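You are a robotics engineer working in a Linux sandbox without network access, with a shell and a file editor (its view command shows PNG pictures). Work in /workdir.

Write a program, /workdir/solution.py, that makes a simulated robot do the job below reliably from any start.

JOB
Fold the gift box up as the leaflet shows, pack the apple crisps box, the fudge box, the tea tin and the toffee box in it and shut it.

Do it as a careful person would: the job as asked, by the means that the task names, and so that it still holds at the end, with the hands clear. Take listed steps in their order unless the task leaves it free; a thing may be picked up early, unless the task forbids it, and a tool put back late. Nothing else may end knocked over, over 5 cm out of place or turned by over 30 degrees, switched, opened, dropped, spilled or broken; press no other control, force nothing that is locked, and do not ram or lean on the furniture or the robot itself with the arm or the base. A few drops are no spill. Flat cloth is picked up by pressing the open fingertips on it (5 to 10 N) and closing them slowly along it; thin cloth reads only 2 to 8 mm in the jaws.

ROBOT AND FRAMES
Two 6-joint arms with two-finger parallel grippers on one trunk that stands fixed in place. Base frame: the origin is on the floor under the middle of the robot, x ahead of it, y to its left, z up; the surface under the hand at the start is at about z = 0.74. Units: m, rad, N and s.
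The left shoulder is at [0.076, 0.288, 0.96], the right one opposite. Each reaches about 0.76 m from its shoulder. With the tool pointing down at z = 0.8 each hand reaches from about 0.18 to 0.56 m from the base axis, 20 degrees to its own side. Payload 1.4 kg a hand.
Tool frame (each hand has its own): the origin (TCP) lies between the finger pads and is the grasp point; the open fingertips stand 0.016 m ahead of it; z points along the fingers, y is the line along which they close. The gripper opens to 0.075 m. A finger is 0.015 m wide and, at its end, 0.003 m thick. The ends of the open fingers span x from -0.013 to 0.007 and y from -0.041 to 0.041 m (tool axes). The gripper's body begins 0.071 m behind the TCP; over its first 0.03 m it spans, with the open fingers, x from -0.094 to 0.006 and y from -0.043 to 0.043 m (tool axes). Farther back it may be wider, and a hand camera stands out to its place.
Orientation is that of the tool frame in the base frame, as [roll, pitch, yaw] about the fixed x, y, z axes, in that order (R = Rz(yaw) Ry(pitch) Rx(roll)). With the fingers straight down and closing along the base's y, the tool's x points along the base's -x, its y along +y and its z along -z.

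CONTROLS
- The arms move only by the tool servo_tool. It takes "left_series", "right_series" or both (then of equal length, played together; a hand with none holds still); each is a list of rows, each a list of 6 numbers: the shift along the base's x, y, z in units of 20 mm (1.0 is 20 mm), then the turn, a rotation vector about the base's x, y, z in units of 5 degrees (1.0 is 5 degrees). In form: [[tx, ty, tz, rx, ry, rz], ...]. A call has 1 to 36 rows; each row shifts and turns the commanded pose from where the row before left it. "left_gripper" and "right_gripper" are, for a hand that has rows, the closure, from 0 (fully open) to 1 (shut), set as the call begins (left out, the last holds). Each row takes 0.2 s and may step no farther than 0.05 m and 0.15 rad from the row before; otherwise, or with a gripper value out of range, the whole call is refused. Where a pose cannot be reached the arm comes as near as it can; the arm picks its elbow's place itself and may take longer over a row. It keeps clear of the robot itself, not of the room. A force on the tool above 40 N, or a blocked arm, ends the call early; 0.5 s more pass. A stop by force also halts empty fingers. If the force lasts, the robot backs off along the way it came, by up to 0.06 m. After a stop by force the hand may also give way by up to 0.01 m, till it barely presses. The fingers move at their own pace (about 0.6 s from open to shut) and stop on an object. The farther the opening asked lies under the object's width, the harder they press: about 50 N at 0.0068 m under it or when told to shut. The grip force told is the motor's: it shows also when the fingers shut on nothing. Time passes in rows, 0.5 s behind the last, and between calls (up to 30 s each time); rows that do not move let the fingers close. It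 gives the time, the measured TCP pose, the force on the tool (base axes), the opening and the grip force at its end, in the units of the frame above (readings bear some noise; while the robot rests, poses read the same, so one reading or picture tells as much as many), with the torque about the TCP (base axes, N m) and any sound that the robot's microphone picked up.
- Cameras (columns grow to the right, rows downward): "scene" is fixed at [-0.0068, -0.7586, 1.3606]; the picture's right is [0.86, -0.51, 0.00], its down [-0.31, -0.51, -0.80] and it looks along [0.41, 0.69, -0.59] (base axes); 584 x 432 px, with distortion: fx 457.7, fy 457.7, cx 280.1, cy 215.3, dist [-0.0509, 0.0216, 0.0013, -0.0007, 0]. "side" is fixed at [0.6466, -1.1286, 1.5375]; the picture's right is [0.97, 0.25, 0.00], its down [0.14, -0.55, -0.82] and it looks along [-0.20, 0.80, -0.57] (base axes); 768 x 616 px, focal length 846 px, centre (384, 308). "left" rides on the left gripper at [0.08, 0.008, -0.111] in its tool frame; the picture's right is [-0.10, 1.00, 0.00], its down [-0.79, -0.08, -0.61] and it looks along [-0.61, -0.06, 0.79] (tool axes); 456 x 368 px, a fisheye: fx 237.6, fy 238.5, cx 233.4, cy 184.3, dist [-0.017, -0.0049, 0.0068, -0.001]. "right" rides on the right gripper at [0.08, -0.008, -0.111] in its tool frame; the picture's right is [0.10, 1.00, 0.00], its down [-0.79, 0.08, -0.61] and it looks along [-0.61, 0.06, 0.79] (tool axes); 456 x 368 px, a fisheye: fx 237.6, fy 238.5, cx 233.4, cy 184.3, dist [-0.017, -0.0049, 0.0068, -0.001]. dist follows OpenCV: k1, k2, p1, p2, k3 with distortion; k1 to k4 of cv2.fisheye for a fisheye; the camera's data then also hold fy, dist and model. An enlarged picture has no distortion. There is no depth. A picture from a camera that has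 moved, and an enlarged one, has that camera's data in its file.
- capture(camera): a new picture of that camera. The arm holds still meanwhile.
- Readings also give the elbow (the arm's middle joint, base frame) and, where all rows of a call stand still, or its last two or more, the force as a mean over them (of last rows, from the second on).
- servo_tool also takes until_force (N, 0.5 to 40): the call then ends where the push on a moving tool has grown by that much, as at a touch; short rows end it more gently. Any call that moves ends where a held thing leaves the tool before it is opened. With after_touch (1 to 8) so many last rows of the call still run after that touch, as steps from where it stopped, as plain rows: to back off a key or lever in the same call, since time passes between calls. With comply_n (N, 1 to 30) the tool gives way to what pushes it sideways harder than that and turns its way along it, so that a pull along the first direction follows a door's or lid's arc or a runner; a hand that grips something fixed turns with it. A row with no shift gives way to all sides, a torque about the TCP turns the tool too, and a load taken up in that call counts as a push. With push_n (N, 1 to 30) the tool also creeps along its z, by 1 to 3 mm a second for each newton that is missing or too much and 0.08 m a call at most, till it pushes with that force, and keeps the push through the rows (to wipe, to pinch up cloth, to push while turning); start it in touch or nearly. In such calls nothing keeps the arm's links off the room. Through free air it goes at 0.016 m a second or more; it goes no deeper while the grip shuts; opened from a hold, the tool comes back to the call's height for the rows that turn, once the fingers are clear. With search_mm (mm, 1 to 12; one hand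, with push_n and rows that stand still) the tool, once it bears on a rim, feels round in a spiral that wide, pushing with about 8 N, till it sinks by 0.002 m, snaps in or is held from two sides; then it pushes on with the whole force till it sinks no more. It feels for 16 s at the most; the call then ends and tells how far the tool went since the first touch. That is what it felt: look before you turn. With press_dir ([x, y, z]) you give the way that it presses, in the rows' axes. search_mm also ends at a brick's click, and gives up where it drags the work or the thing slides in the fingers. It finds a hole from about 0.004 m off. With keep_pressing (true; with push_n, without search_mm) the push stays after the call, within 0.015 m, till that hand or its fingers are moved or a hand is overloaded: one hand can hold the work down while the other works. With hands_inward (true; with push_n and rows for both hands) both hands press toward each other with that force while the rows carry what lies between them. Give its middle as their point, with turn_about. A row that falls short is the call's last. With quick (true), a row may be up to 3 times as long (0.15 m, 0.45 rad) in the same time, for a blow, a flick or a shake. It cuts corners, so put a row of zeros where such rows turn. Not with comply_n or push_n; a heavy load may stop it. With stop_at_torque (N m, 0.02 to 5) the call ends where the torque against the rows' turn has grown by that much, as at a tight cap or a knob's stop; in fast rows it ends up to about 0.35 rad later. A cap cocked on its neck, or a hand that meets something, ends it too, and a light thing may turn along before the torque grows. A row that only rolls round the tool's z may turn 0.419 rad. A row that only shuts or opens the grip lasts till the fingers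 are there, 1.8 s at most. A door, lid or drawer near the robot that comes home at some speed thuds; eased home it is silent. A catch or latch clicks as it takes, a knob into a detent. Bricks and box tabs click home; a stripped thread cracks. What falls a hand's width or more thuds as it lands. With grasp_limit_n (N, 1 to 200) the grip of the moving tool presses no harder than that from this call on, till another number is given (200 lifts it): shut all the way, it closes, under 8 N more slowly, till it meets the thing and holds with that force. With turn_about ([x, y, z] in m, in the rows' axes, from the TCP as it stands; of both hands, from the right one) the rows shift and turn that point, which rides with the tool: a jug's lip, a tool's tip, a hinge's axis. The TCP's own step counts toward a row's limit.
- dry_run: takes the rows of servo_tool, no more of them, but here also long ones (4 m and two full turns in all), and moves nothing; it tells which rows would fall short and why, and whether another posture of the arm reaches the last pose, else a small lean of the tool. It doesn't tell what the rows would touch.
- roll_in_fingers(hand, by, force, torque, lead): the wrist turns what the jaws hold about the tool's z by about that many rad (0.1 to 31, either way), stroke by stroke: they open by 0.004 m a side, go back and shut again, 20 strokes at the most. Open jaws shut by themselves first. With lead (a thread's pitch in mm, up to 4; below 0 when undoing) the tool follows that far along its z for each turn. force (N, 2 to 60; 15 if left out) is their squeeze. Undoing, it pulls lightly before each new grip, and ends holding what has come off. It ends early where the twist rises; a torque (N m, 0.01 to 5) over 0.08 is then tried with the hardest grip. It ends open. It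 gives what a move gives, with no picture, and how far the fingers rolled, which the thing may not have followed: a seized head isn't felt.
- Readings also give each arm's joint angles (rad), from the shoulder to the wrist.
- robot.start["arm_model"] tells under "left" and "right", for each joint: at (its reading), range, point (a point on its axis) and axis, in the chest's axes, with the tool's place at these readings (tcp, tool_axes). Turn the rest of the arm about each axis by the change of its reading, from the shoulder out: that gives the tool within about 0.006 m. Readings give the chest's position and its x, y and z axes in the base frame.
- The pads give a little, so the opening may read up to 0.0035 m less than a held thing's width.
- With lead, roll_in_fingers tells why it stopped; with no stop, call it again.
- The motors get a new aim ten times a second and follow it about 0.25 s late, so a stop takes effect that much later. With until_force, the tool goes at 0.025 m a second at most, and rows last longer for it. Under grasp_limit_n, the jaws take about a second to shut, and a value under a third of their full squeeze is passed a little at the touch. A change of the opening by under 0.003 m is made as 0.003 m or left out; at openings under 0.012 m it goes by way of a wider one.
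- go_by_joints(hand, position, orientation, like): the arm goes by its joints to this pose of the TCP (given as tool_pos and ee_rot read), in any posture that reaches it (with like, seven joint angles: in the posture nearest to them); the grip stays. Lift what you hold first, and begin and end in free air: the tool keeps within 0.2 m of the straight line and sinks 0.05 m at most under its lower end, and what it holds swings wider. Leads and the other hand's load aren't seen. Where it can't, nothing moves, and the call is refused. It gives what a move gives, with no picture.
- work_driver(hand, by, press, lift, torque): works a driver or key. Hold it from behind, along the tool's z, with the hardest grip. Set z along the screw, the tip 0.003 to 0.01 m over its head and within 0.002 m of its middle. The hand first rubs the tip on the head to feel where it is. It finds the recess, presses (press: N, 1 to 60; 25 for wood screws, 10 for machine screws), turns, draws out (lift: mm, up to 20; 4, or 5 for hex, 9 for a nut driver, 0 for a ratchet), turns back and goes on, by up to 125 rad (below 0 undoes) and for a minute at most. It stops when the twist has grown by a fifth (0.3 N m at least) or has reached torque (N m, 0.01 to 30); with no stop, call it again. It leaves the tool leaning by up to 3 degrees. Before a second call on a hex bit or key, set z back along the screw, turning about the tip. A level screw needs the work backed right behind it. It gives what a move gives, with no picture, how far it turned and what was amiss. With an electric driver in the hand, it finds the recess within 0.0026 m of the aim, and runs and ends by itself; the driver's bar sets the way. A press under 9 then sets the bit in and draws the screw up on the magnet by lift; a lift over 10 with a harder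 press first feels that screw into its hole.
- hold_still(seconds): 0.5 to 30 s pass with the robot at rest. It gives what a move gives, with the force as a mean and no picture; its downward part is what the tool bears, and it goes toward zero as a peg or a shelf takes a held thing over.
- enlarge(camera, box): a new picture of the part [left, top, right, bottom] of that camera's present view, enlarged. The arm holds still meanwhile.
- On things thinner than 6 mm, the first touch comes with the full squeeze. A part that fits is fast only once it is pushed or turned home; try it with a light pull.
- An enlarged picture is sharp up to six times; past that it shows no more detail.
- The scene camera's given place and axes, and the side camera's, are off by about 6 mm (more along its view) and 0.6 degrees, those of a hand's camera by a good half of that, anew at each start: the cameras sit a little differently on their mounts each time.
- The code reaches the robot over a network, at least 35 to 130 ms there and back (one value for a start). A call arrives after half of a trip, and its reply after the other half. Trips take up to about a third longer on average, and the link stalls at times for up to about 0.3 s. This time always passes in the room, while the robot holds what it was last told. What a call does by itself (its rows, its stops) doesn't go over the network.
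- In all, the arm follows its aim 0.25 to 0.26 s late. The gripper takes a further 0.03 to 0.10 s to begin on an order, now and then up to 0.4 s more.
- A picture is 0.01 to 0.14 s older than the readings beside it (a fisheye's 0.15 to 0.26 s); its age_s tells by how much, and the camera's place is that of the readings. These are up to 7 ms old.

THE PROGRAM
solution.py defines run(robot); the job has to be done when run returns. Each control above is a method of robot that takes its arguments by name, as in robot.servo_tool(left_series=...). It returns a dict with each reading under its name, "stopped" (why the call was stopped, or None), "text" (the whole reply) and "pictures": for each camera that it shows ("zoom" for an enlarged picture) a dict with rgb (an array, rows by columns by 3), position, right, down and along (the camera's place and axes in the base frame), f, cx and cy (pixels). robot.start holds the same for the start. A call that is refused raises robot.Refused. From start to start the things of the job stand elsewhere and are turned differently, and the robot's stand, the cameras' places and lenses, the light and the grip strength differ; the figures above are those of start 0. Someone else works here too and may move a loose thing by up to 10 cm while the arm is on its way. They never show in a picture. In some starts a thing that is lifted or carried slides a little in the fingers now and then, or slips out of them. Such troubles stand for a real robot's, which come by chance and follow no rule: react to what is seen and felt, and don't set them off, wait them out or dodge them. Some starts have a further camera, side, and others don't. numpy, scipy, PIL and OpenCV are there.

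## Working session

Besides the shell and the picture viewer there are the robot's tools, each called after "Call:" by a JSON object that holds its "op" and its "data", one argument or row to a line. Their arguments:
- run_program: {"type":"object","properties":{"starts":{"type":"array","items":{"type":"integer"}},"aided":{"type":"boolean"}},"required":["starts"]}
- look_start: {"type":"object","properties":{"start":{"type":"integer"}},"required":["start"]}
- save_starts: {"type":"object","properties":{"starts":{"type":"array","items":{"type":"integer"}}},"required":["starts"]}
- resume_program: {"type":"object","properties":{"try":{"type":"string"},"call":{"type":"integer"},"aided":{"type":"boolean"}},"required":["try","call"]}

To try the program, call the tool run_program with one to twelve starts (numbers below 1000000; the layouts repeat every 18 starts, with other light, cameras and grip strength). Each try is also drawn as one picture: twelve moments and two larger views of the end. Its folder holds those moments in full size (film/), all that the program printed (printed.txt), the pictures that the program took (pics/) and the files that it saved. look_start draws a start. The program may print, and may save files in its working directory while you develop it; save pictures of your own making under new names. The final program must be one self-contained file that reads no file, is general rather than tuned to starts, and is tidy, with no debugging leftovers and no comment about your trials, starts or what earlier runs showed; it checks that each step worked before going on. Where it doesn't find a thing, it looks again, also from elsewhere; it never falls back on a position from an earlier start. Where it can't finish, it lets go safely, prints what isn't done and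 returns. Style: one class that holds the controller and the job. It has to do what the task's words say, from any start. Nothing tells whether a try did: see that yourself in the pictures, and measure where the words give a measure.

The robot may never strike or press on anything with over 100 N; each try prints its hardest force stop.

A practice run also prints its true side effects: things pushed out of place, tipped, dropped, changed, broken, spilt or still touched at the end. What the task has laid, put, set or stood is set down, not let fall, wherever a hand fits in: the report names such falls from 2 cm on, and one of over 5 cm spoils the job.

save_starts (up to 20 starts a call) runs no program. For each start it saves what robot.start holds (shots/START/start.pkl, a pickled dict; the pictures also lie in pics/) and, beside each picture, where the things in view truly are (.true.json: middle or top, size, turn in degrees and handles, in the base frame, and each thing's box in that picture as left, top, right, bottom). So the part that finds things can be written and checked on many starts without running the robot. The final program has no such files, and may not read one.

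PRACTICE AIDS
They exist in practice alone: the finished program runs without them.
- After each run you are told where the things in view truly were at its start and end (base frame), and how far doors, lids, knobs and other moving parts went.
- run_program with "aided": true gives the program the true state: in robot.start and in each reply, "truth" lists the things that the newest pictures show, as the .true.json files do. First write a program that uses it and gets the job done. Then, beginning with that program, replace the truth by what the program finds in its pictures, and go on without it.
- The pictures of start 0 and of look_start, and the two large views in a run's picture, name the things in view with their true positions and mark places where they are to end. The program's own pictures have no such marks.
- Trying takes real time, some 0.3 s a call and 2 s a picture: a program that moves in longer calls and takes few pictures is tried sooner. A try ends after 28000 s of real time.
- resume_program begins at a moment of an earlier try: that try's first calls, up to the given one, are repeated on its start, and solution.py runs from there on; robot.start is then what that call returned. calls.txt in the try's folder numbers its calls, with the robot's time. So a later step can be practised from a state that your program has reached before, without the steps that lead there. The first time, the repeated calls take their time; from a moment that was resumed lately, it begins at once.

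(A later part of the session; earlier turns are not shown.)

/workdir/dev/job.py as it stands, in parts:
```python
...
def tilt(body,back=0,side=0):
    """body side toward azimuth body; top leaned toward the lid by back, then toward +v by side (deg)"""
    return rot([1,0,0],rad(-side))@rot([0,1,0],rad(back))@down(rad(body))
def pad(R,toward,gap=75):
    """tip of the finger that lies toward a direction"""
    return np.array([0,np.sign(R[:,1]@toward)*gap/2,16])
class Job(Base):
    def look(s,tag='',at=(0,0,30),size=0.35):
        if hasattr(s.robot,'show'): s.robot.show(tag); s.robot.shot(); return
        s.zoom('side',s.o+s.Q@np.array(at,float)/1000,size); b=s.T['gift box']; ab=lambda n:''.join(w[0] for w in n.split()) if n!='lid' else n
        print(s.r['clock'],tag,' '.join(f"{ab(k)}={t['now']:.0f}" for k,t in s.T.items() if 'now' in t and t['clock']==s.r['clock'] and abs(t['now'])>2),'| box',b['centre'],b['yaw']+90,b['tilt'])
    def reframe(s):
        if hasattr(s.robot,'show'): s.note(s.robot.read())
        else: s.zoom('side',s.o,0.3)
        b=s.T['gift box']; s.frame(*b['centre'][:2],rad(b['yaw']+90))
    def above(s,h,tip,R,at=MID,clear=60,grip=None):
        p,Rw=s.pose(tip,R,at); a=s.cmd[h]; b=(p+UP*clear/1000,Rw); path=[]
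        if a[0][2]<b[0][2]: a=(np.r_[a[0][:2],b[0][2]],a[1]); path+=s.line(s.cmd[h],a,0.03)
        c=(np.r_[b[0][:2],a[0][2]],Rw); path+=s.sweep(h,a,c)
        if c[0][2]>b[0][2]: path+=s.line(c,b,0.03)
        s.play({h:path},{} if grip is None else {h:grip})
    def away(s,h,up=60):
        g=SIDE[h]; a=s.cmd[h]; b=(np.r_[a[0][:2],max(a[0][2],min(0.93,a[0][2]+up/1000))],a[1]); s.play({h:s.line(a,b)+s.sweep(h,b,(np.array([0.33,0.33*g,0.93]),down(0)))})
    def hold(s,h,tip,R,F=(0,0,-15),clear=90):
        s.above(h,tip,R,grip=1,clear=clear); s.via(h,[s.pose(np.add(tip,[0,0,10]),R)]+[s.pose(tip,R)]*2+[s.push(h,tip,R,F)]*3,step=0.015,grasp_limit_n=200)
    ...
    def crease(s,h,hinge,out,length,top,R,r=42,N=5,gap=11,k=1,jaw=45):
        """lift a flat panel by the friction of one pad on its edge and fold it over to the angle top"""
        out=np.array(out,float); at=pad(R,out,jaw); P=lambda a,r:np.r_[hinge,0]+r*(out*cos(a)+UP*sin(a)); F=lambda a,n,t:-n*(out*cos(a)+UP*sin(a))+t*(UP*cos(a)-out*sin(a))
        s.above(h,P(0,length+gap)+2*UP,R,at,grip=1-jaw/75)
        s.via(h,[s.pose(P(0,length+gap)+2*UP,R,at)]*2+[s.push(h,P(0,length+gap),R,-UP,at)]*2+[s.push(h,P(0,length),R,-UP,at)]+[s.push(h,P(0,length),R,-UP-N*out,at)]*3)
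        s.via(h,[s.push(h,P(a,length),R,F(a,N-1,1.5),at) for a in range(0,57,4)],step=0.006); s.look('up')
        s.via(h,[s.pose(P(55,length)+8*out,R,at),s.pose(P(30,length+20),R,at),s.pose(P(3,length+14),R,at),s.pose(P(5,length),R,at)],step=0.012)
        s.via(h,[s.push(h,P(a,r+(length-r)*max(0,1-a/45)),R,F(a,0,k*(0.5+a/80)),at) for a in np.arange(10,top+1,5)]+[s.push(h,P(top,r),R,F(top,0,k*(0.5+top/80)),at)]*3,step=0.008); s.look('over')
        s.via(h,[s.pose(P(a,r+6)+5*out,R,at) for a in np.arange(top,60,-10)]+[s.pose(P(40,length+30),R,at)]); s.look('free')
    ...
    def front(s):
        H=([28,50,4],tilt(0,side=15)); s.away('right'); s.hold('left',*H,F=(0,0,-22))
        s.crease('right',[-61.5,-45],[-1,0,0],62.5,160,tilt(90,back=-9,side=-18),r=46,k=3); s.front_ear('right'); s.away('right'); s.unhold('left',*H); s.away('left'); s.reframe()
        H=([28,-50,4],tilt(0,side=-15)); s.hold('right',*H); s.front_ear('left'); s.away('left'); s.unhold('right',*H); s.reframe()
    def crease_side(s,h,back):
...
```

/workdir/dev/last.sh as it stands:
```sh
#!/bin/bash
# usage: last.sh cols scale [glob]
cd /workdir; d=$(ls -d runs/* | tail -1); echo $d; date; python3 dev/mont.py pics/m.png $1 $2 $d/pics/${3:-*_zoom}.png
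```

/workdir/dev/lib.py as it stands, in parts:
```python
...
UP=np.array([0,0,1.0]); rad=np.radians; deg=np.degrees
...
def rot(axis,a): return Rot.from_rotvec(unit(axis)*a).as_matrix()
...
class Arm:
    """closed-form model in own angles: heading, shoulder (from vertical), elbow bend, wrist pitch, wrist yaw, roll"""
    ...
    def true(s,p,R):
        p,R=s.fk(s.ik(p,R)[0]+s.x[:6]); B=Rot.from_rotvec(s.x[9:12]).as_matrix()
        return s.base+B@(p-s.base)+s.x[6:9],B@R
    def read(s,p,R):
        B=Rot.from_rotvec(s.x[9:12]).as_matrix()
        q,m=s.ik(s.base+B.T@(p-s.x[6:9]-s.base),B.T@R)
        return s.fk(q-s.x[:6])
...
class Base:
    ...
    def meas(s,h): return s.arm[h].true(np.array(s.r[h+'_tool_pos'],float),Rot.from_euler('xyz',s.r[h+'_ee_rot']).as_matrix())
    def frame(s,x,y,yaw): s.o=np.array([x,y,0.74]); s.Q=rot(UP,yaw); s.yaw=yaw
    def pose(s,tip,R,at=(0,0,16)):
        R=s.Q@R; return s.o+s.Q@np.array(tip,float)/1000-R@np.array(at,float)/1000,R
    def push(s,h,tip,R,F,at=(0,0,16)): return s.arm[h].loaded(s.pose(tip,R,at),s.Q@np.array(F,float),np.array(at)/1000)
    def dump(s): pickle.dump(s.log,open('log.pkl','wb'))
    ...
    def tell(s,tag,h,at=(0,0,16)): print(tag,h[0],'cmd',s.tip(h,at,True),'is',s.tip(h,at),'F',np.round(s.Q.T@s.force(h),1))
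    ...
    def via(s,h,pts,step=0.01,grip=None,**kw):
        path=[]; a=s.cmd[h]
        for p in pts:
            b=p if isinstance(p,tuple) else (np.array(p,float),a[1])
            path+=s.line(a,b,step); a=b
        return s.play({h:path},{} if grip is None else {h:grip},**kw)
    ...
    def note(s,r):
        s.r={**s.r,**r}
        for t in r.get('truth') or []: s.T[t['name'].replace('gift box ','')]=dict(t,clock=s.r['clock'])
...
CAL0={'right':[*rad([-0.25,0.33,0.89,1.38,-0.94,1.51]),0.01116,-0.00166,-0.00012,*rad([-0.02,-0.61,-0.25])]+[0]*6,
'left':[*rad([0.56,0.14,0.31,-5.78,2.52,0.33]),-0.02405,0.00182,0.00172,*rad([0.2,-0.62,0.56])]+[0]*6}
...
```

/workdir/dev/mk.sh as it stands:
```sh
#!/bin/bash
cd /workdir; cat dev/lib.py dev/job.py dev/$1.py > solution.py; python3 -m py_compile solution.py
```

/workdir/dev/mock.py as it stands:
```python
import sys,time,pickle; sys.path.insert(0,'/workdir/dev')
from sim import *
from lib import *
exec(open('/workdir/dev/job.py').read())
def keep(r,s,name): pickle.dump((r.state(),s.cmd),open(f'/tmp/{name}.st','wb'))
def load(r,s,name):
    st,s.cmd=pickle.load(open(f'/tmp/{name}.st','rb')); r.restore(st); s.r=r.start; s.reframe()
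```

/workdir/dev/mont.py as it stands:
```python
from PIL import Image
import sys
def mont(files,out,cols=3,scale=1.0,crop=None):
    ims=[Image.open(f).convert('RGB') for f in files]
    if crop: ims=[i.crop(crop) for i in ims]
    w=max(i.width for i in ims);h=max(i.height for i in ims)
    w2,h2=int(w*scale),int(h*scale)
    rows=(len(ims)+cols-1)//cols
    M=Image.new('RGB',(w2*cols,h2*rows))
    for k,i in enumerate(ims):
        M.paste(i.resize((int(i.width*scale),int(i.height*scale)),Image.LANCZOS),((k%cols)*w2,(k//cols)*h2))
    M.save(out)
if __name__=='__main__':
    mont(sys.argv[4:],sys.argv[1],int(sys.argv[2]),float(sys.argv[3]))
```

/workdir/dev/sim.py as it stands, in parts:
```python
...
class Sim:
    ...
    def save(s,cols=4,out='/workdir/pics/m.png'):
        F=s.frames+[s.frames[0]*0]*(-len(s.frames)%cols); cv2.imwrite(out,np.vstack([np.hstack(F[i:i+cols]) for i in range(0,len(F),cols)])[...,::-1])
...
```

Call:
{"op": "run_program", "data": {
  "starts": [0],
  "aided": true
}}

```text
start 0: the program crashed; ended at 21 s after 7 calls; force stops 0; side effects: gift box back is still touched; gift box left back ear is still touched; picture: runs/012_start0/film.png
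truly, at the start (base frame, m): gift box middle [0.342, -0.112, 0.741], turned -74.0 degrees; apple crisps box middle [0.467, 0.264, 0.755], turned 56.0 degrees; gift box inside top [0.346, -0.111, 0.743], turned -74.0 degrees; fudge box middle [0.469, 0.147, 0.753], turned 85.0 degrees; tea tin middle [0.338, -0.477, 0.756], turned -158.0 degrees; toffee box middle [0.572, -0.274, 0.752], turned 176.0 degrees; gift box left wall top middle [0.296, 0.052, 0.741], turned to 0.0 degrees (shut 90.0, open 0.0); gift box left inner wall middle [0.287, 0.085, 0.741], turned to 0.0 degrees (shut 90.0, open 0.0); gift box left outer wall middle [0.306, 0.018, 0.741], turned to 0.0 degrees (shut 90.0, open 0.0); gift box left back ear middle [0.396, 0.036, 0.741], turned to 0.0 degrees (shut 90.0, open 0.0); gift box left front ear middle [0.219, -0.014, 0.741], turned to -0.0 degrees (shut 90.0, open 0.0); gift box right front ear middle [0.287, -0.259, 0.741], turned to -0.0 degrees (shut 90.0, open 0.0); gift box right outer wall middle [0.378, -0.242, 0.741], turned to 0.0 degrees (shut 90.0, open 0.0); gift box left lid wing middle [0.489, 0.049, 0.741], turned to 0.0 degrees (shut 90.0, open 0.0); gift box right wall top middle [0.387, -0.275, 0.741], turned to 0.0 degrees (shut 90.0, open 0.0); gift box back wall middle [0.431, -0.087, 0.741], turned to -0.0 degrees (shut 90.0, open 0.0)
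truly, at the end (base frame, m): gift box middle [0.342, -0.112, 0.742], turned -74.0 degrees; apple crisps box middle [0.467, 0.264, 0.755], turned 56.0 degrees; gift box inside top [0.346, -0.111, 0.743], turned -74.0 degrees; fudge box middle [0.469, 0.147, 0.753], turned 85.0 degrees; tea tin middle [0.338, -0.477, 0.756], turned -158.0 degrees; toffee box middle [0.572, -0.274, 0.752], turned 176.0 degrees; gift box left back ear middle [0.399, 0.025, 0.763], turned to 52.4 degrees (shut 90.0, open 0.0); gift box back wall middle [0.431, -0.087, 0.741], turned to -0.0 degrees (shut 90.0, open 0.0); gift box right back ear middle [0.464, -0.21, 0.742], turned to 0.0 degrees (shut 90.0, open 0.0); gift box left outer wall middle [0.306, 0.018, 0.742], turned to 0.0 degrees (shut 90.0, open 0.0); gift box lid middle [0.519, -0.062, 0.741], turned to 0.0 degrees (shut 90.0, open 0.0); gift box left wall top middle [0.296, 0.052, 0.742], turned to -0.0 degrees (shut 90.0, open 0.0); gift box right outer wall middle [0.378, -0.242, 0.742], turned to 0.0 degrees (shut 90.0, open 0.0); gift box left lid wing middle [0.489, 0.049, 0.741], turned to 0.0 degrees (shut 90.0, open 0.0); gift box right lid wing middle [0.551, -0.173, 0.741], turned to 0.0 degrees (shut 90.0, open 0.0); gift box left inner wall middle [0.287, 0.085, 0.742], turned to -0.0 degrees (shut 90.0, open 0.0)
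truly, parts that move: gift box left wall top turns from 90 (shut) to 0 (open) degrees: 0 at the start, 0 to 0 on the way, -0 at the end; gift box left inner wall turns from 90 (shut) to 0 (open) degrees: 0 at the start, 0 to 0 on the way, -0 at the end; gift box left outer wall turns from 90 (shut) to 0 (open) degrees: 0 at the start, 0 to 0 on the way, 0 at the end; gift box left back ear turns from 90 (shut) to 0 (open) degrees: 0 at the start, 0 to 52.4 on the way, 52.4 at the end; gift box left front ear turns from 90 (shut) to 0 (open) degrees: -0 at the start, -0 to -0 on the way, -0 at the end; gift box right front ear turns from 90 (shut) to 0 (open) degrees: -0 at the start, -0 to -0 on the way, -0 at the end; gift box right outer wall turns from 90 (shut) to 0 (open) degrees: 0 at the start, 0 to 0 on the way, 0 at the end; gift box left lid wing turns from 90 (shut) to 0 (open) degrees: 0 at the start, 0 to 0 on the way, 0 at the end
Traceback (most recent call last):
  File "solution.py", line 242, in run
    s.away('right'); s.away('left'); s.back_ears(); s.raise_back(); s.drag(.395,-0.095,0); s.look('dragged'); s.reframe(); s.front(); s.dump()
                                     ~~~~~~~~~~~^^
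  File "solution.py", line 230, in back_ears
    s.crease(h,[87,100*g],[0,g,0],57,158,tilt(0,back=-8,side=9*g)); s.away(h); s.unhold(o,*H); s.reframe()
    ~~~~~~~~^^^^^^^^^^^^^^^^^^^^^^^^^^^^^^^^^^^^^^^^^^^^^^^^^^^^^^
  File "solution.py", line 214, in crease
    s.via(h,[s.push(h,P(a,length),R,F(a,N-1,1.5),at) for a in range(0,57,4)],step=0.006); s.look('up')
                                                                                          ~~~~~~^^^^^^
  File "solution.py", line 165, in look
    if hasattr(s.robot,'show'): s.robot.show(tag); s.robot.shot(); return
                                ~~~~~~~~~~~~^^^^^
TypeError: Robot.__getattr__.<locals>.call() takes 0 positional arguments but 1 was given
```

```bash
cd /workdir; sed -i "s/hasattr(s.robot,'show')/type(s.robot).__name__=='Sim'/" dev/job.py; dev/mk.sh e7
```

```text
(no output)
```

Call:
{"op": "run_program", "data": {
  "starts": [0],
  "aided": true
}}

```text
start 0: the program ran to its end; ended at 228 s after 99 calls; force stops 0; side effects: none; picture: runs/013_start0/film.png
truly, at the start (base frame, m): gift box middle [0.342, -0.112, 0.741], turned -74.0 degrees; apple crisps box middle [0.467, 0.264, 0.755], turned 56.0 degrees; gift box inside top [0.346, -0.111, 0.743], turned -74.0 degrees; fudge box middle [0.469, 0.147, 0.753], turned 85.0 degrees; tea tin middle [0.338, -0.477, 0.756], turned -158.0 degrees; toffee box middle [0.572, -0.274, 0.752], turned 176.0 degrees; gift box left wall top middle [0.296, 0.052, 0.741], turned to 0.0 degrees (shut 90.0, open 0.0); gift box left inner wall middle [0.287, 0.085, 0.741], turned to 0.0 degrees (shut 90.0, open 0.0); gift box left outer wall middle [0.306, 0.018, 0.741], turned to 0.0 degrees (shut 90.0, open 0.0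); gift box left back ear middle [0.396, 0.036, 0.741], turned to 0.0 degrees (shut 90.0, open 0.0); gift box left front ear middle [0.219, -0.014, 0.741], turned to -0.0 degrees (shut 90.0, open 0.0); gift box right front ear middle [0.287, -0.259, 0.741], turned to -0.0 degrees (shut 90.0, open 0.0); gift box right outer wall middle [0.378, -0.242, 0.741], turned to 0.0 degrees (shut 90.0, open 0.0); gift box left lid wing middle [0.489, 0.049, 0.741], turned to 0.0 degrees (shut 90.0, open 0.0); gift box right wall top middle [0.387, -0.275, 0.741], turned to 0.0 degrees (shut 90.0, open 0.0); gift box back wall middle [0.431, -0.087, 0.741], turned to -0.0 degrees (shut 90.0, open 0.0)
truly, at the end (base frame, m): gift box middle [0.383, -0.099, 0.742], turned -82.0 degrees; apple crisps box middle [0.467, 0.264, 0.755], turned 56.0 degrees; gift box inside top [0.387, -0.098, 0.743], turned -82.0 degrees; fudge box middle [0.469, 0.147, 0.753], turned 85.0 degrees; tea tin middle [0.338, -0.477, 0.756], turned -158.0 degrees; toffee box middle [0.572, -0.274, 0.752], turned 176.0 degrees; gift box right back ear middle [0.47, -0.19, 0.78], turned to 85.5 degrees (shut 90.0, open 0.0); gift box back wall middle [0.472, -0.087, 0.757], turned to 30.1 degrees (shut 90.0, open 0.0); gift box right outer wall middle [0.401, -0.233, 0.742], turned to 0.0 degrees (shut 90.0, open 0.0); gift box lid middle [0.55, -0.077, 0.803], turned to -0.4 degrees (shut 90.0, open 0.0); gift box right wall top middle [0.406, -0.267, 0.742], turned to -0.0 degrees (shut 90.0, open 0.0); gift box right lid wing middle [0.566, -0.191, 0.803], turned to 0.0 degrees (shut 90.0, open 0.0); gift box front wall middle [0.292, -0.111, 0.742], turned to 0.1 degrees (shut 90.0, open 0.0); gift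 box right front ear middle [0.309, -0.237, 0.742], turned to 0.0 degrees (shut 90.0, open 0.0); gift box left back ear middle [0.443, 0.016, 0.78], turned to 77.1 degrees (shut 90.0, open 0.0); gift box right inner wall middle [0.41, -0.301, 0.742], turned to -0.0 degrees (shut 90.0, open 0.0)
truly, parts that move: gift box left wall top turns from 90 (shut) to 0 (open) degrees: 0 at the start, 0 to 0 on the way, -0 at the end; gift box left inner wall turns from 90 (shut) to 0 (open) degrees: 0 at the start, 0 to 0 on the way, -0 at the end; gift box left outer wall turns from 90 (shut) to 0 (open) degrees: 0 at the start, 0 to 0 on the way, 0 at the end; gift box left back ear turns from 90 (shut) to 0 (open) degrees: 0 at the start, 0 to 164.6 on the way, 77.1 at the end; gift box left front ear turns from 90 (shut) to 0 (open) degrees: -0 at the start, -0 to -0 on the way, 0 at the end; gift box right front ear turns from 90 (shut) to 0 (open) degrees: -0 at the start, -0 to -0 on the way, 0 at the end; gift box right outer wall turns from 90 (shut) to 0 (open) degrees: 0 at the start, 0 to 0 on the way, 0 at the end; gift box left lid wing turns from 90 (shut) to 0 (open) degrees: 0 at the start, 0 to 0 on the way, 0 at the end
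20.9 up lbe=54 | box [0.342, -0.112, 0.742] 16.0 0
31.2 over lbe=165 | box [0.342, -0.112, 0.742] 16.0 0
34.9 free lbe=77 | box [0.342, -0.112, 0.742] 16.0 0
57.5 up lbe=77 rbe=53 | box [0.342, -0.112, 0.742] 16.0 0
67.6 over lbe=77 rbe=163 | box [0.342, -0.112, 0.742] 16.0 0
71.3 free lbe=77 rbe=86 | box [0.342, -0.112, 0.742] 16.0 0
90.5 pinched lbe=77 rbe=90 | box [0.342, -0.112, 0.741] 16.0 0
95.0 held lbe=77 bw=54 rbe=90 | box [0.342, -0.112, 0.741] 16.0 0
106.8 pinched lbe=77 bw=20 rbe=91 | box [0.341, -0.112, 0.741] 15.0 0
111.5 held lbe=77 bw=81 rbe=91 | box [0.342, -0.112, 0.741] 16.0 0
119.9 raised lbe=77 bw=33 rbe=86 | box [0.342, -0.112, 0.742] 16.0 0
131.1 dragged lbe=77 bw=30 rbe=86 | box [0.383, -0.099, 0.742] 7.0 0
150.7 up lbe=77 bw=30 rbe=86 | box [0.384, -0.099, 0.741] 8.0 0
161.3 over lbe=77 bw=30 rbe=86 | box [0.384, -0.099, 0.741] 8.0 0
165.2 free lbe=77 bw=30 | box [0.384, -0.099, 0.741] 8.0 0
183.5 ear lbe=77 bw=30 rbe=86 | box [0.384, -0.099, 0.741] 8.0 0
188.8 ear lbe=77 bw=30 rbe=86 | box [0.384, -0.099, 0.741] 8.0 0
tamed left 203.5 17
tamed left 206.7 17
tamed left 212.2 17
TEXT 218.5 ['left hand out of reach, approached as far as the arm can: row 28 (row 28: the arm would meet the other arm; short by 0.003 m and 0.087 rad)']
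218.5 ear lbe=77 bw=30 rbe=86 | box [0.384, -0.099, 0.741] 8.0 0
TEXT 219.3 ['left hand out of reach, approached as far as the arm can: row 1 (row 1: the arm would meet the other arm; short by 0.003 m and 0.105 rad)']
222.4 ear lbe=77 bw=30 rbe=86 | box [0.384, -0.099, 0.741] 8.0 0
```

```bash
cd /workdir; dev/last.sh 6 0.36
```

```text
runs/013_start0
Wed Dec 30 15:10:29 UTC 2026
```

View /workdir/pics/m.png

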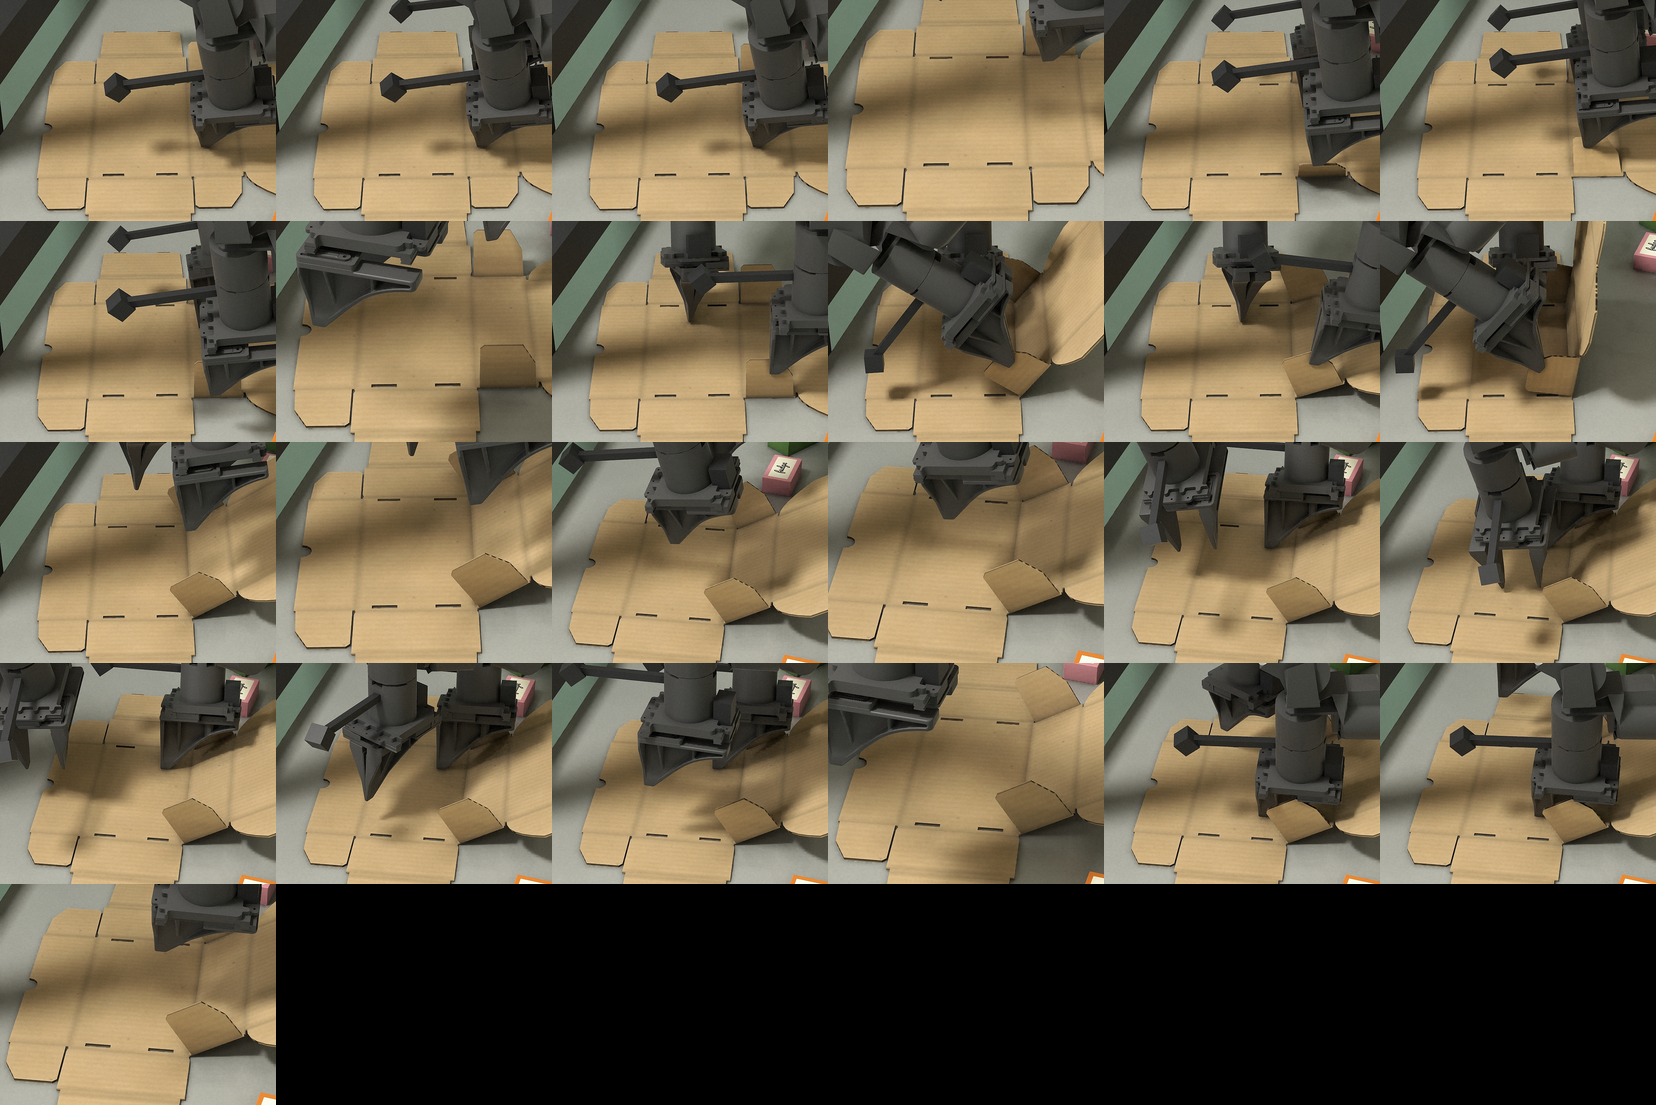

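```bash
cd /workdir
cat > dev/rd.py <<'EOF'
import sys,pickle; sys.path.insert(0,'/workdir/dev')
from lib import *
# usage: rd.py run hand t0 t1 x y yaw aty
L=pickle.load(open(f'/workdir/runs/{sys.argv[1]}/log.pkl','rb')); h=sys.argv[2]; t0,t1,x,y,yaw,ay=map(float,sys.argv[3:9])
A=Arm(h); A.x=np.array(CAL0[h]); Q=rot(UP,rad(yaw)); o=np.array([x,y,.74]); at=np.array([0,ay,16])/1000
for l in L:
    r=l['r']
    if t0<=r['clock']<=t1:
        p,R=A.true(np.array(r[h+'_tool_pos']),Rot.from_euler('xyz',r[h+'_ee_rot']).as_matrix()); c,Rc=A.true(*l['cmd'][h])
        print(r['clock'],'cmd',np.round(Q.T@(c+Rc@at-o)*1000,1),'is',np.round(Q.T@(p+R@at-o)*1000,1),'z',np.round(Q.T@R[:,2],2),'F',np.round(Q.T@r[h+'_wrist_force'],1),r[h+'_opening'])
EOF
python3 dev/rd.py 013_start0 right 138 162 .383 -.099 7 22.5; grep -n -i "1[34][0-9]\.[0-9]" runs/013_start0/calls.txt | cut -c1-110 | head -14; python3 -c "
from PIL import Image;import glob
f=sorted(glob.glob('/workdir/runs/013_start0/pics/*_zoom.png'));a=Image.open(f[16]);b=Image.open(f[11]);m=Image.new('RGB',(a.width*2,a.height));m.paste(a,(0,0));m.paste(b,(a.width,0));m.save('/workdir/pics/m.png')"
```

```text
138.7 cmd [ -78.  -200.5  174. ] is [ -80.  -197.9  172.4] z [-0.  0. -1.] F [0.4 0.1 0.6] 0.0
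142.7 cmd [-135.  -45.   62.] is [-132.2  -45.6   63.7] z [ 0.16  0.3  -0.94] F [-0.   0.5  0.8] 0.0448
147.1 cmd [-80.  -36.1  12.7] is [-118.4  -46.3    3.6] z [ 0.18  0.3  -0.94] F [-4.1  0.4  0.5] 0.0448
150.7 cmd [-71.1 -42.4  57. ] is [-70.4 -42.4  58. ] z [ 0.24  0.31 -0.92] F [-0.4 -0.1  0.7] 0.0448
153.8 cmd [-123.8  -45.     5.4] is [-124.8  -44.4    7. ] z [ 0.16  0.3  -0.94] F [-2.5 -0.4  1. ] 0.0448
161.3 cmd [-11.7 -49.2   8.5] is [-11.  -48.4  11. ] z [ 0.19  0.29 -0.94] F [-0.7  0.2  0.8] 0.0448
58:58 131.1 s servo_tool
59:59 131.2 s enlarge
60:60 131.3 s enlarge
61:61 133.5 s servo_tool
62:62 134.7 s servo_tool
63:63 138.7 s servo_tool
64:64 142.7 s servo_tool
65:65 147.1 s servo_tool
```

View /workdir/pics/m.png

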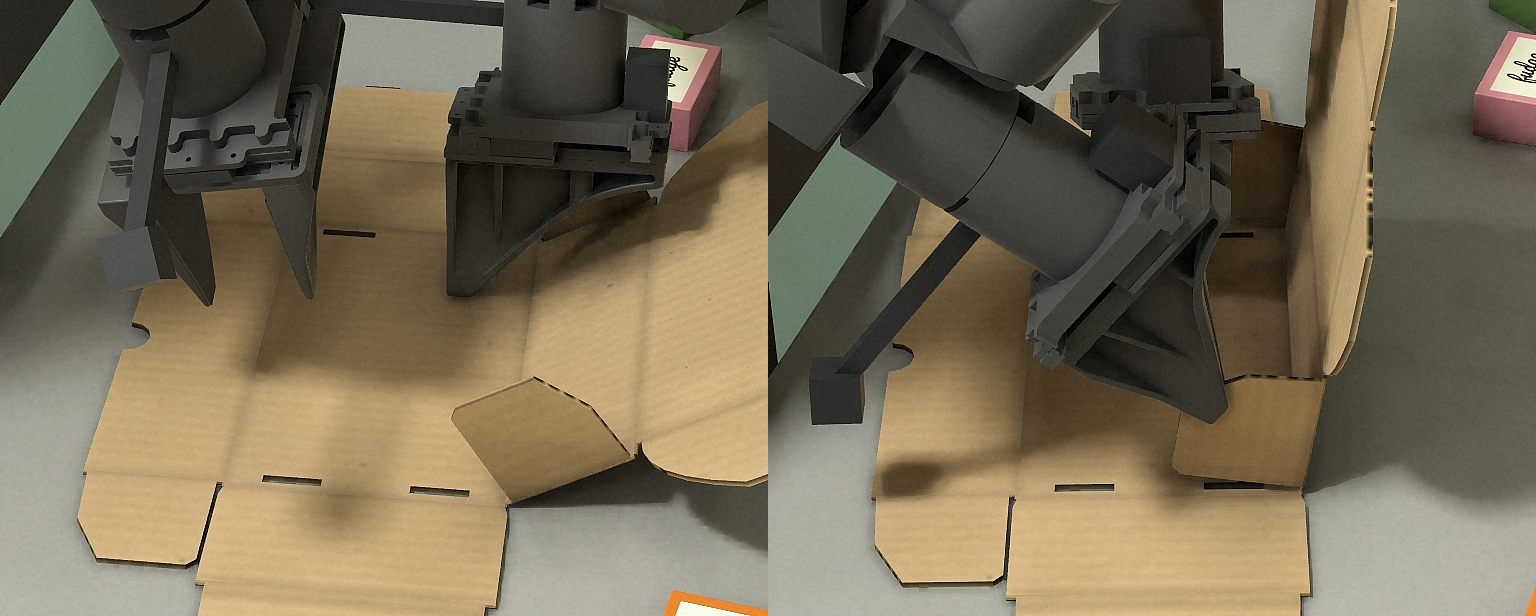

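```bash
cd /workdir; cat > dev/mk.sh <<'EOF'
#!/bin/bash
# mk.sh eN [run call]  -> solution.py ; with run+call, embeds the commanded poses at that call as CMD
cd /workdir
python3 - "$2" "$3" > /tmp/cmd.py <<'EOF2'
import sys,pickle
run,call=sys.argv[1:3]
if run:
    t=[float(l.split()[1]) for l in open(f'runs/{run}/calls.txt') if l.split()[0]==call][0]
    L=[l for l in pickle.load(open(f'runs/{run}/log.pkl','rb')) if l['r']['clock']<=t+0.06]
    print('CMD=',{h:(v[0].tolist(),v[1].tolist()) for h,v in L[-1]['cmd'].items()})
else: print('CMD={}')
EOF2
cat dev/lib.py /tmp/cmd.py dev/job.py dev/$1.py > solution.py; python3 -m py_compile solution.py
EOF
python3 - <<'EOF'
s=open('/workdir/dev/job.py').read()
s=s.replace("class Job(Base):\n","""class Job(Base):
    def resume(s,x,y,yaw):
        s.frame(x,y,rad(yaw)); s.note(s.robot.start)
        for h,(p,R) in CMD.items(): s.cmd[h]=s.arm[h].true(np.array(p),np.array(R))
        s.log.append(dict(r=dict(clock=s.r['clock']),cmd={h:s.arm[h].read(*s.cmd[h]) for h in s.arm}))
""")
s=s.replace("[s.push(h,P(0,length+gap),R,-UP,at)]*2+[s.push(h,P(0,length),R,-UP,at)]+[s.push(h,P(0,length),R,-UP-N*out,at)]*3)","[s.push(h,P(0,length+gap),R,-2*UP,at)]*2+[s.push(h,P(0,length),R,-2*UP,at)]+[s.push(h,P(0,length),R,-2*UP-N*out,at)]*3); s.tell('edge',h,at)")
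s=s.replace("""s.crease('right',[-61.5,-45],[-1,0,0],62.5,160,tilt(90,back=-9,side=-18),r=46,k=3)""","""s.crease('right',[-61.5,-65],[-1,0,0],62.5,160,tilt(90,back=-9,side=-2),r=46,k=3,N=6)""")
s=s.replace("H=([28,50,4],tilt(0,side=15)); s.away('right')","H=([28,55,4],tilt(0,side=18)); s.away('right')")
s=s.replace("H=([28,-50,4],tilt(0,side=-15))","H=([20,-62,4],tilt(0,side=-22))")
open('/workdir/dev/job.py','w').write(s)
EOF
sed -i 's/^from lib import \*$/from lib import *\nCMD={}/' dev/mock.py
cat > dev/e8.py <<'EOF'
def run(robot,cal=CAL0):
    s=Job(robot,cal); s.resume(.383,-.099,7.4)
    try: s.front()
    finally: s.dump()
EOF
dev/mk.sh e8 013_start0 60
```

```text
(no output)
```

Call:
{"op": "resume_program", "data": {
  "try": "013_start0",
  "call": 60,
  "aided": true
}}

```text
start 0: the program ran to its end; ended at 232 s after 40 calls; force stops 0; side effects: none; picture: runs/014_start0/film.png
truly, at the start (base frame, m): gift box middle [0.342, -0.112, 0.741], turned -74.0 degrees; apple crisps box middle [0.467, 0.264, 0.755], turned 56.0 degrees; gift box inside top [0.346, -0.111, 0.743], turned -74.0 degrees; fudge box middle [0.469, 0.147, 0.753], turned 85.0 degrees; tea tin middle [0.338, -0.477, 0.756], turned -158.0 degrees; toffee box middle [0.572, -0.274, 0.752], turned 176.0 degrees; gift box left wall top middle [0.296, 0.052, 0.741], turned to 0.0 degrees (shut 90.0, open 0.0); gift box left inner wall middle [0.287, 0.085, 0.741], turned to 0.0 degrees (shut 90.0, open 0.0); gift box left outer wall middle [0.306, 0.018, 0.741], turned to 0.0 degrees (shut 90.0, open 0.0); gift box left back ear middle [0.396, 0.036, 0.741], turned to 0.0 degrees (shut 90.0, open 0.0); gift box left front ear middle [0.219, -0.014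, 0.741], turned to -0.0 degrees (shut 90.0, open 0.0); gift box right front ear middle [0.287, -0.259, 0.741], turned to -0.0 degrees (shut 90.0, open 0.0); gift box right outer wall middle [0.378, -0.242, 0.741], turned to 0.0 degrees (shut 90.0, open 0.0); gift box left lid wing middle [0.489, 0.049, 0.741], turned to 0.0 degrees (shut 90.0, open 0.0); gift box right wall top middle [0.387, -0.275, 0.741], turned to 0.0 degrees (shut 90.0, open 0.0); gift box back wall middle [0.431, -0.087, 0.741], turned to -0.0 degrees (shut 90.0, open 0.0)
truly, at the end (base frame, m): gift box middle [0.386, -0.099, 0.742], turned -80.0 degrees; apple crisps box middle [0.467, 0.264, 0.755], turned 56.0 degrees; gift box inside top [0.39, -0.098, 0.743], turned -80.0 degrees; fudge box middle [0.469, 0.147, 0.753], turned 85.0 degrees; tea tin middle [0.338, -0.477, 0.756], turned -158.0 degrees; toffee box middle [0.572, -0.274, 0.752], turned 176.0 degrees; gift box right back ear middle [0.48, -0.195, 0.778], turned to 67.9 degrees (shut 90.0, open 0.0); gift box right outer wall middle [0.409, -0.232, 0.742], turned to 0.7 degrees (shut 90.0, open 0.0); gift box back wall middle [0.475, -0.084, 0.756], turned to 26.9 degrees (shut 90.0, open 0.0); gift box right wall top middle [0.414, -0.267, 0.742], turned to -0.0 degrees (shut 90.0, open 0.0); gift box right front ear middle [0.317, -0.24, 0.742], turned to 0.1 degrees (shut 90.0, open 0.0); gift box right lid wing middle [0.575, -0.184, 0.797], turned to 0.0 degrees (shut 90.0, open 0.0); gift box front wall middle [0.295, -0.115, 0.742], turned to 0.0 degrees (shut 90.0, open 0.0); gift box right inner wall middle [0.42, -0.3, 0.743], turned to -0.0 degrees (shut 90.0, open 0.0); gift box lid middle [0.555, -0.071,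 0.797], turned to -0.3 degrees (shut 90.0, open 0.0); gift box left back ear middle [0.444, 0.021, 0.778], turned to 71.8 degrees (shut 90.0, open 0.0)
truly, parts that move: gift box left wall top turns from 90 (shut) to 0 (open) degrees: 0 at the start, 0 to 0 on the way, -0 at the end; gift box left inner wall turns from 90 (shut) to 0 (open) degrees: 0 at the start, 0 to 0 on the way, -0 at the end; gift box left outer wall turns from 90 (shut) to 0 (open) degrees: 0 at the start, 0 to 0 on the way, 0 at the end; gift box left back ear turns from 90 (shut) to 0 (open) degrees: 0 at the start, 0 to 164.6 on the way, 71.8 at the end; gift box left front ear turns from 90 (shut) to 0 (open) degrees: -0 at the start, -0 to 0.3 on the way, 0.3 at the end; gift box right front ear turns from 90 (shut) to 0 (open) degrees: -0 at the start, -0 to 0.1 on the way, 0.1 at the end; gift box right outer wall turns from 90 (shut) to 0 (open) degrees: 0 at the start, 0 to 0.8 on the way, 0.7 at the end; gift box left lid wing turns from 90 (shut) to 0 (open) degrees: 0 at the start, 0 to 0 on the way, 0 at the end
edge r cmd [-76.8 -49.7  10.9] is [-85.3 -51.    8.5] F [-4.1 -1.   0.1]
151.2 up lbe=72 rbe=86 bw=31 | box [0.388, -0.099, 0.741] 10.0 0
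162.0 over lbe=72 rbe=86 bw=31 | box [0.388, -0.099, 0.741] 10.0 0
165.9 free lbe=72 bw=31 | box [0.388, -0.099, 0.741] 10.0 0
184.2 ear lbe=72 rbe=86 bw=31 | box [0.388, -0.099, 0.741] 10.0 0
189.4 ear lbe=72 rbe=86 bw=31 | box [0.388, -0.099, 0.741] 10.0 0
tamed left 203.9 19
tamed left 207.1 19
tamed left 212.9 19
220.3 ear lbe=72 rbe=68 bw=27 | box [0.387, -0.1, 0.741] 10.0 0
225.6 ear lbe=72 rbe=68 bw=27 | box [0.387, -0.1, 0.741] 10.0 0
```

```bash
cd /workdir; dev/last.sh 5 0.4
```

```text
runs/014_start0
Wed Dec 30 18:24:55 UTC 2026
```

View /workdir/pics/m.png

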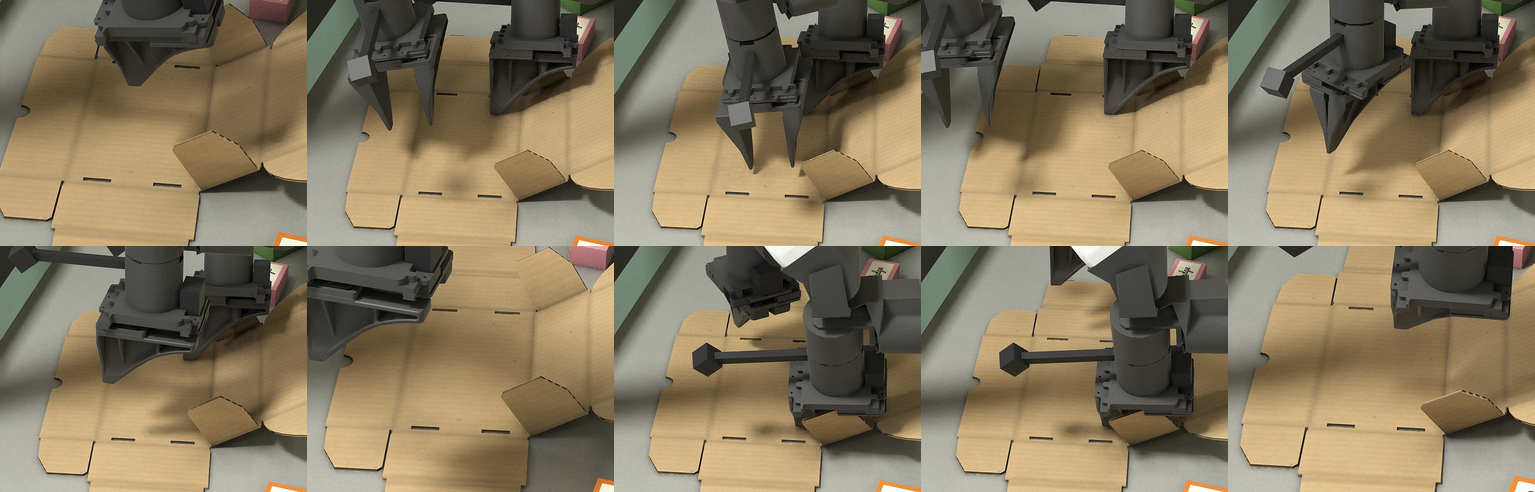

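```bash
cd /workdir; cat > dev/e8.py <<'EOF'
def run(robot,cal=CAL0):
    s=Job(robot,cal); s.resume(.383,-.099,7.4); h='right'
    H=([28,55,4],tilt(0,side=18)); s.away('right'); s.hold('left',*H,F=(0,0,-22))
    R=tilt(90,back=-7); at=pad(R,[-1,0,0],55); P=lambda u,z=0:[u,-65,z]
    s.above(h,P(-134,2),R,at,grip=1-55/75)
    def st(tag,poses,pic=False):
        s.via(h,poses+poses[-1:]); s.tell(tag,h,at); print('    lean',np.round(deg(s.Q.T@s.meas(h)[1][:,2])[:2],1))
        if pic: s.look(tag,P(-120,8),0.07)
    st('free',[s.pose(P(-134,2),R,at)],True)
    st('dn2',[s.push(h,P(-134),R,[0,0,-2],at)])
    st('dn6',[s.push(h,P(-134),R,[0,0,-6],at)],True)
    st('dn2',[s.push(h,P(-134),R,[0,0,-2],at)])
    st('in0',[s.push(h,P(-124),R,[0,0,-2],at)])
    for n in(2,4,6): st('in%d'%n,[s.push(h,P(-124),R,[n,0,-3],at)],True)
    for z in(0,5,10,20): st('up%d'%z,[s.push(h,P(-124+z*z/125,z),R,[5,0,0.5],at)],True)
    s.dump()
EOF
dev/mk.sh e8 013_start0 60
```

```text
(no output)
```

Call:
{"op": "resume_program", "data": {
  "try": "013_start0",
  "call": 60,
  "aided": true
}}

```text
start 0: the program ran to its end; ended at 158 s after 26 calls; force stops 0; side effects: gift box is still touched; gift box left back ear is still touched; picture: runs/015_start0/film.png
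truly, at the start (base frame, m): gift box middle [0.342, -0.112, 0.741], turned -74.0 degrees; apple crisps box middle [0.467, 0.264, 0.755], turned 56.0 degrees; gift box inside top [0.346, -0.111, 0.743], turned -74.0 degrees; fudge box middle [0.469, 0.147, 0.753], turned 85.0 degrees; tea tin middle [0.338, -0.477, 0.756], turned -158.0 degrees; toffee box middle [0.572, -0.274, 0.752], turned 176.0 degrees; gift box left wall top middle [0.296, 0.052, 0.741], turned to 0.0 degrees (shut 90.0, open 0.0); gift box left inner wall middle [0.287, 0.085, 0.741], turned to 0.0 degrees (shut 90.0, open 0.0); gift box left outer wall middle [0.306, 0.018, 0.741], turned to 0.0 degrees (shut 90.0, open 0.0); gift box left back ear middle [0.396, 0.036, 0.741], turned to 0.0 degrees (shut 90.0, open 0.0); gift box left front ear middle [0.219, -0.014, 0.741], turned to -0.0 degrees (shut 90.0, open 0.0); gift box right front ear middle [0.287, -0.259, 0.741], turned to -0.0 degrees (shut 90.0, open 0.0); gift box right outer wall middle [0.378, -0.242, 0.741], turned to 0.0 degrees (shut 90.0, open 0.0); gift box left lid wing middle [0.489, 0.049, 0.741], turned to 0.0 degrees (shut 90.0, open 0.0); gift box right wall top middle [0.387, -0.275, 0.741], turned to 0.0 degrees (shut 90.0, open 0.0); gift box back wall middle [0.431, -0.087, 0.741], turned to -0.0 degrees (shut 90.0, open 0.0)
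truly, at the end (base frame, m): gift box middle [0.384, -0.099, 0.741], turned -82.0 degrees; apple crisps box middle [0.467, 0.264, 0.755], turned 56.0 degrees; gift box inside top [0.388, -0.098, 0.743], turned -82.0 degrees; fudge box middle [0.469, 0.147, 0.753], turned 85.0 degrees; tea tin middle [0.338, -0.477, 0.756], turned -158.0 degrees; toffee box middle [0.572, -0.274, 0.752], turned 176.0 degrees; gift box left back ear middle [0.443, 0.018, 0.779], turned to 72.3 degrees (shut 90.0, open 0.0); gift box front wall middle [0.292, -0.112, 0.742], turned to 0.8 degrees (shut 90.0, open 0.0); gift box left outer wall middle [0.366, 0.035, 0.742], turned to 0.0 degrees (shut 90.0, open 0.0); gift box back wall middle [0.472, -0.087, 0.758], turned to 30.4 degrees (shut 90.0, open 0.0); gift box right front ear middle [0.31, -0.238, 0.742], turned to 0.0 degrees (shut 90.0, open 0.0); gift box left wall top middle [0.361, 0.069, 0.742], turned to 0.0 degrees (shut 90.0, open 0.0); gift box right outer wall middle [0.402, -0.233, 0.742], turned to 0.0 degrees (shut 90.0, open 0.0); gift box left front ear middle [0.276, 0.015, 0.742], turned to 0.0 degrees (shut 90.0, open 0.0); gift box right wall top middle [0.407, -0.267, 0.742], turned to 0.0 degrees (shut 90.0, open 0.0); gift box right back ear middle [0.47, -0.19, 0.78], turned to 85.7 degrees (shut 90.0, open 0.0)
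truly, parts that move: gift box left wall top turns from 90 (shut) to 0 (open) degrees: 0 at the start, 0 to 0 on the way, 0 at the end; gift box left inner wall turns from 90 (shut) to 0 (open) degrees: 0 at the start, 0 to 0 on the way, -0 at the end; gift box left outer wall turns from 90 (shut) to 0 (open) degrees: 0 at the start, 0 to 0 on the way, 0 at the end; gift box left back ear turns from 90 (shut) to 0 (open) degrees: 0 at the start, 0 to 77.1 on the way, 72.3 at the end; gift box left front ear turns from 90 (shut) to 0 (open) degrees: -0 at the start, -0 to -0 on the way, 0 at the end; gift box right front ear turns from 90 (shut) to 0 (open) degrees: -0 at the start, -0 to -0 on the way, 0 at the end; gift box right outer wall turns from 90 (shut) to 0 (open) degrees: 0 at the start, 0 to 0 on the way, 0 at the end; gift box left lid wing turns from 90 (shut) to 0 (open) degrees: 0 at the start, 0 to 0 on the way, 0 at the end
free r cmd [-134.  -65.    2.] is [-133.8  -64.5    5.3] F [-0.9 -0.8  0.9]
    lean [7.  0.4]
145.1 free lbe=72 bw=30 | box [0.383, -0.099, 0.741] 7.0 0
dn2 r cmd [-136.   -64.7   -1.8] is [-135.3  -65.2    0.8] F [-0.3 -0.1  1.9]
    lean [6.8 0.3]
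dn6 r cmd [-139.9  -64.1   -5.2] is [-136.9  -65.    -0.8] F [-0.2  0.6  4.5]
    lean [6.3 0.3]
147.3 dn6 lbe=72 bw=30 | box [0.383, -0.099, 0.741] 7.0 0
dn2 r cmd [-136.   -64.7   -1.8] is [-136.5  -65.5   -0.5] F [-0.1 -0.2  1. ]
    lean [6.4 0.2]
in0 r cmd [-126.1  -64.7   -1.9] is [-125.4  -64.9    0.2] F [-1.3  0.3  1.1]
    lean [6.7 0.4]
in2 r cmd [-110.3  -59.3   -0.4] is [-121.4  -65.5   -0.3] F [-2.1  0.7  1.1]
    lean [7.6 0.3]
150.5 in2 lbe=72 bw=30 | box [0.383, -0.099, 0.741] 7.0 0
in4 r cmd [-93.5 -54.2   3. ] is [-120.7  -65.3   -0.1] F [-5.8 -4.7  0.9]
    lean [7.8 0.1]
151.9 in4 lbe=72 bw=30 | box [0.383, -0.099, 0.741] 8.0 0
in6 r cmd [-76.8 -49.3   7.4] is [-119.2  -66.2    0.2] F [-4.6 -0.4  0.4]
    lean [ 7.9 -0. ]
153.2 in6 lbe=72 bw=30 | box [0.383, -0.099, 0.741] 8.0 0
up0 r cmd [-81.7 -52.4   8.9] is [-119.3  -66.3    0.6] F [-3.3 -1.3 -1.8]
    lean [ 8.1 -0.2]
154.3 up0 lbe=72 bw=30 | box [0.383, -0.099, 0.741] 8.0 0
up5 r cmd [-81.7 -52.5  13.9] is [-119.1  -66.5    5. ] F [-4.1 -0.6 -1.9]
    lean [ 8.2 -0.2]
155.3 up5 lbe=72 bw=30 fw=4 | box [0.383, -0.099, 0.741] 8.0 0
up10 r cmd [-81.3 -52.7  18.9] is [-86.2 -51.8  19.1] F [-0.9  0.4 -0.2]
    lean [14.6  2.2]
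156.4 up10 lbe=72 bw=30 | box [0.384, -0.099, 0.741] 8.0 0
up20 r cmd [-79.3 -53.   29.1] is [-81.  -52.   28.4] F [-0.   1.2 -1.1]
    lean [15.2  1.8]
157.7 up20 lbe=72 rbe=86 bw=30 | box [0.384, -0.099, 0.741] 8.0 0
```

```bash
cd /workdir; dev/last.sh 5 0.4
```

```text
runs/015_start0
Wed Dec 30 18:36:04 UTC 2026
```

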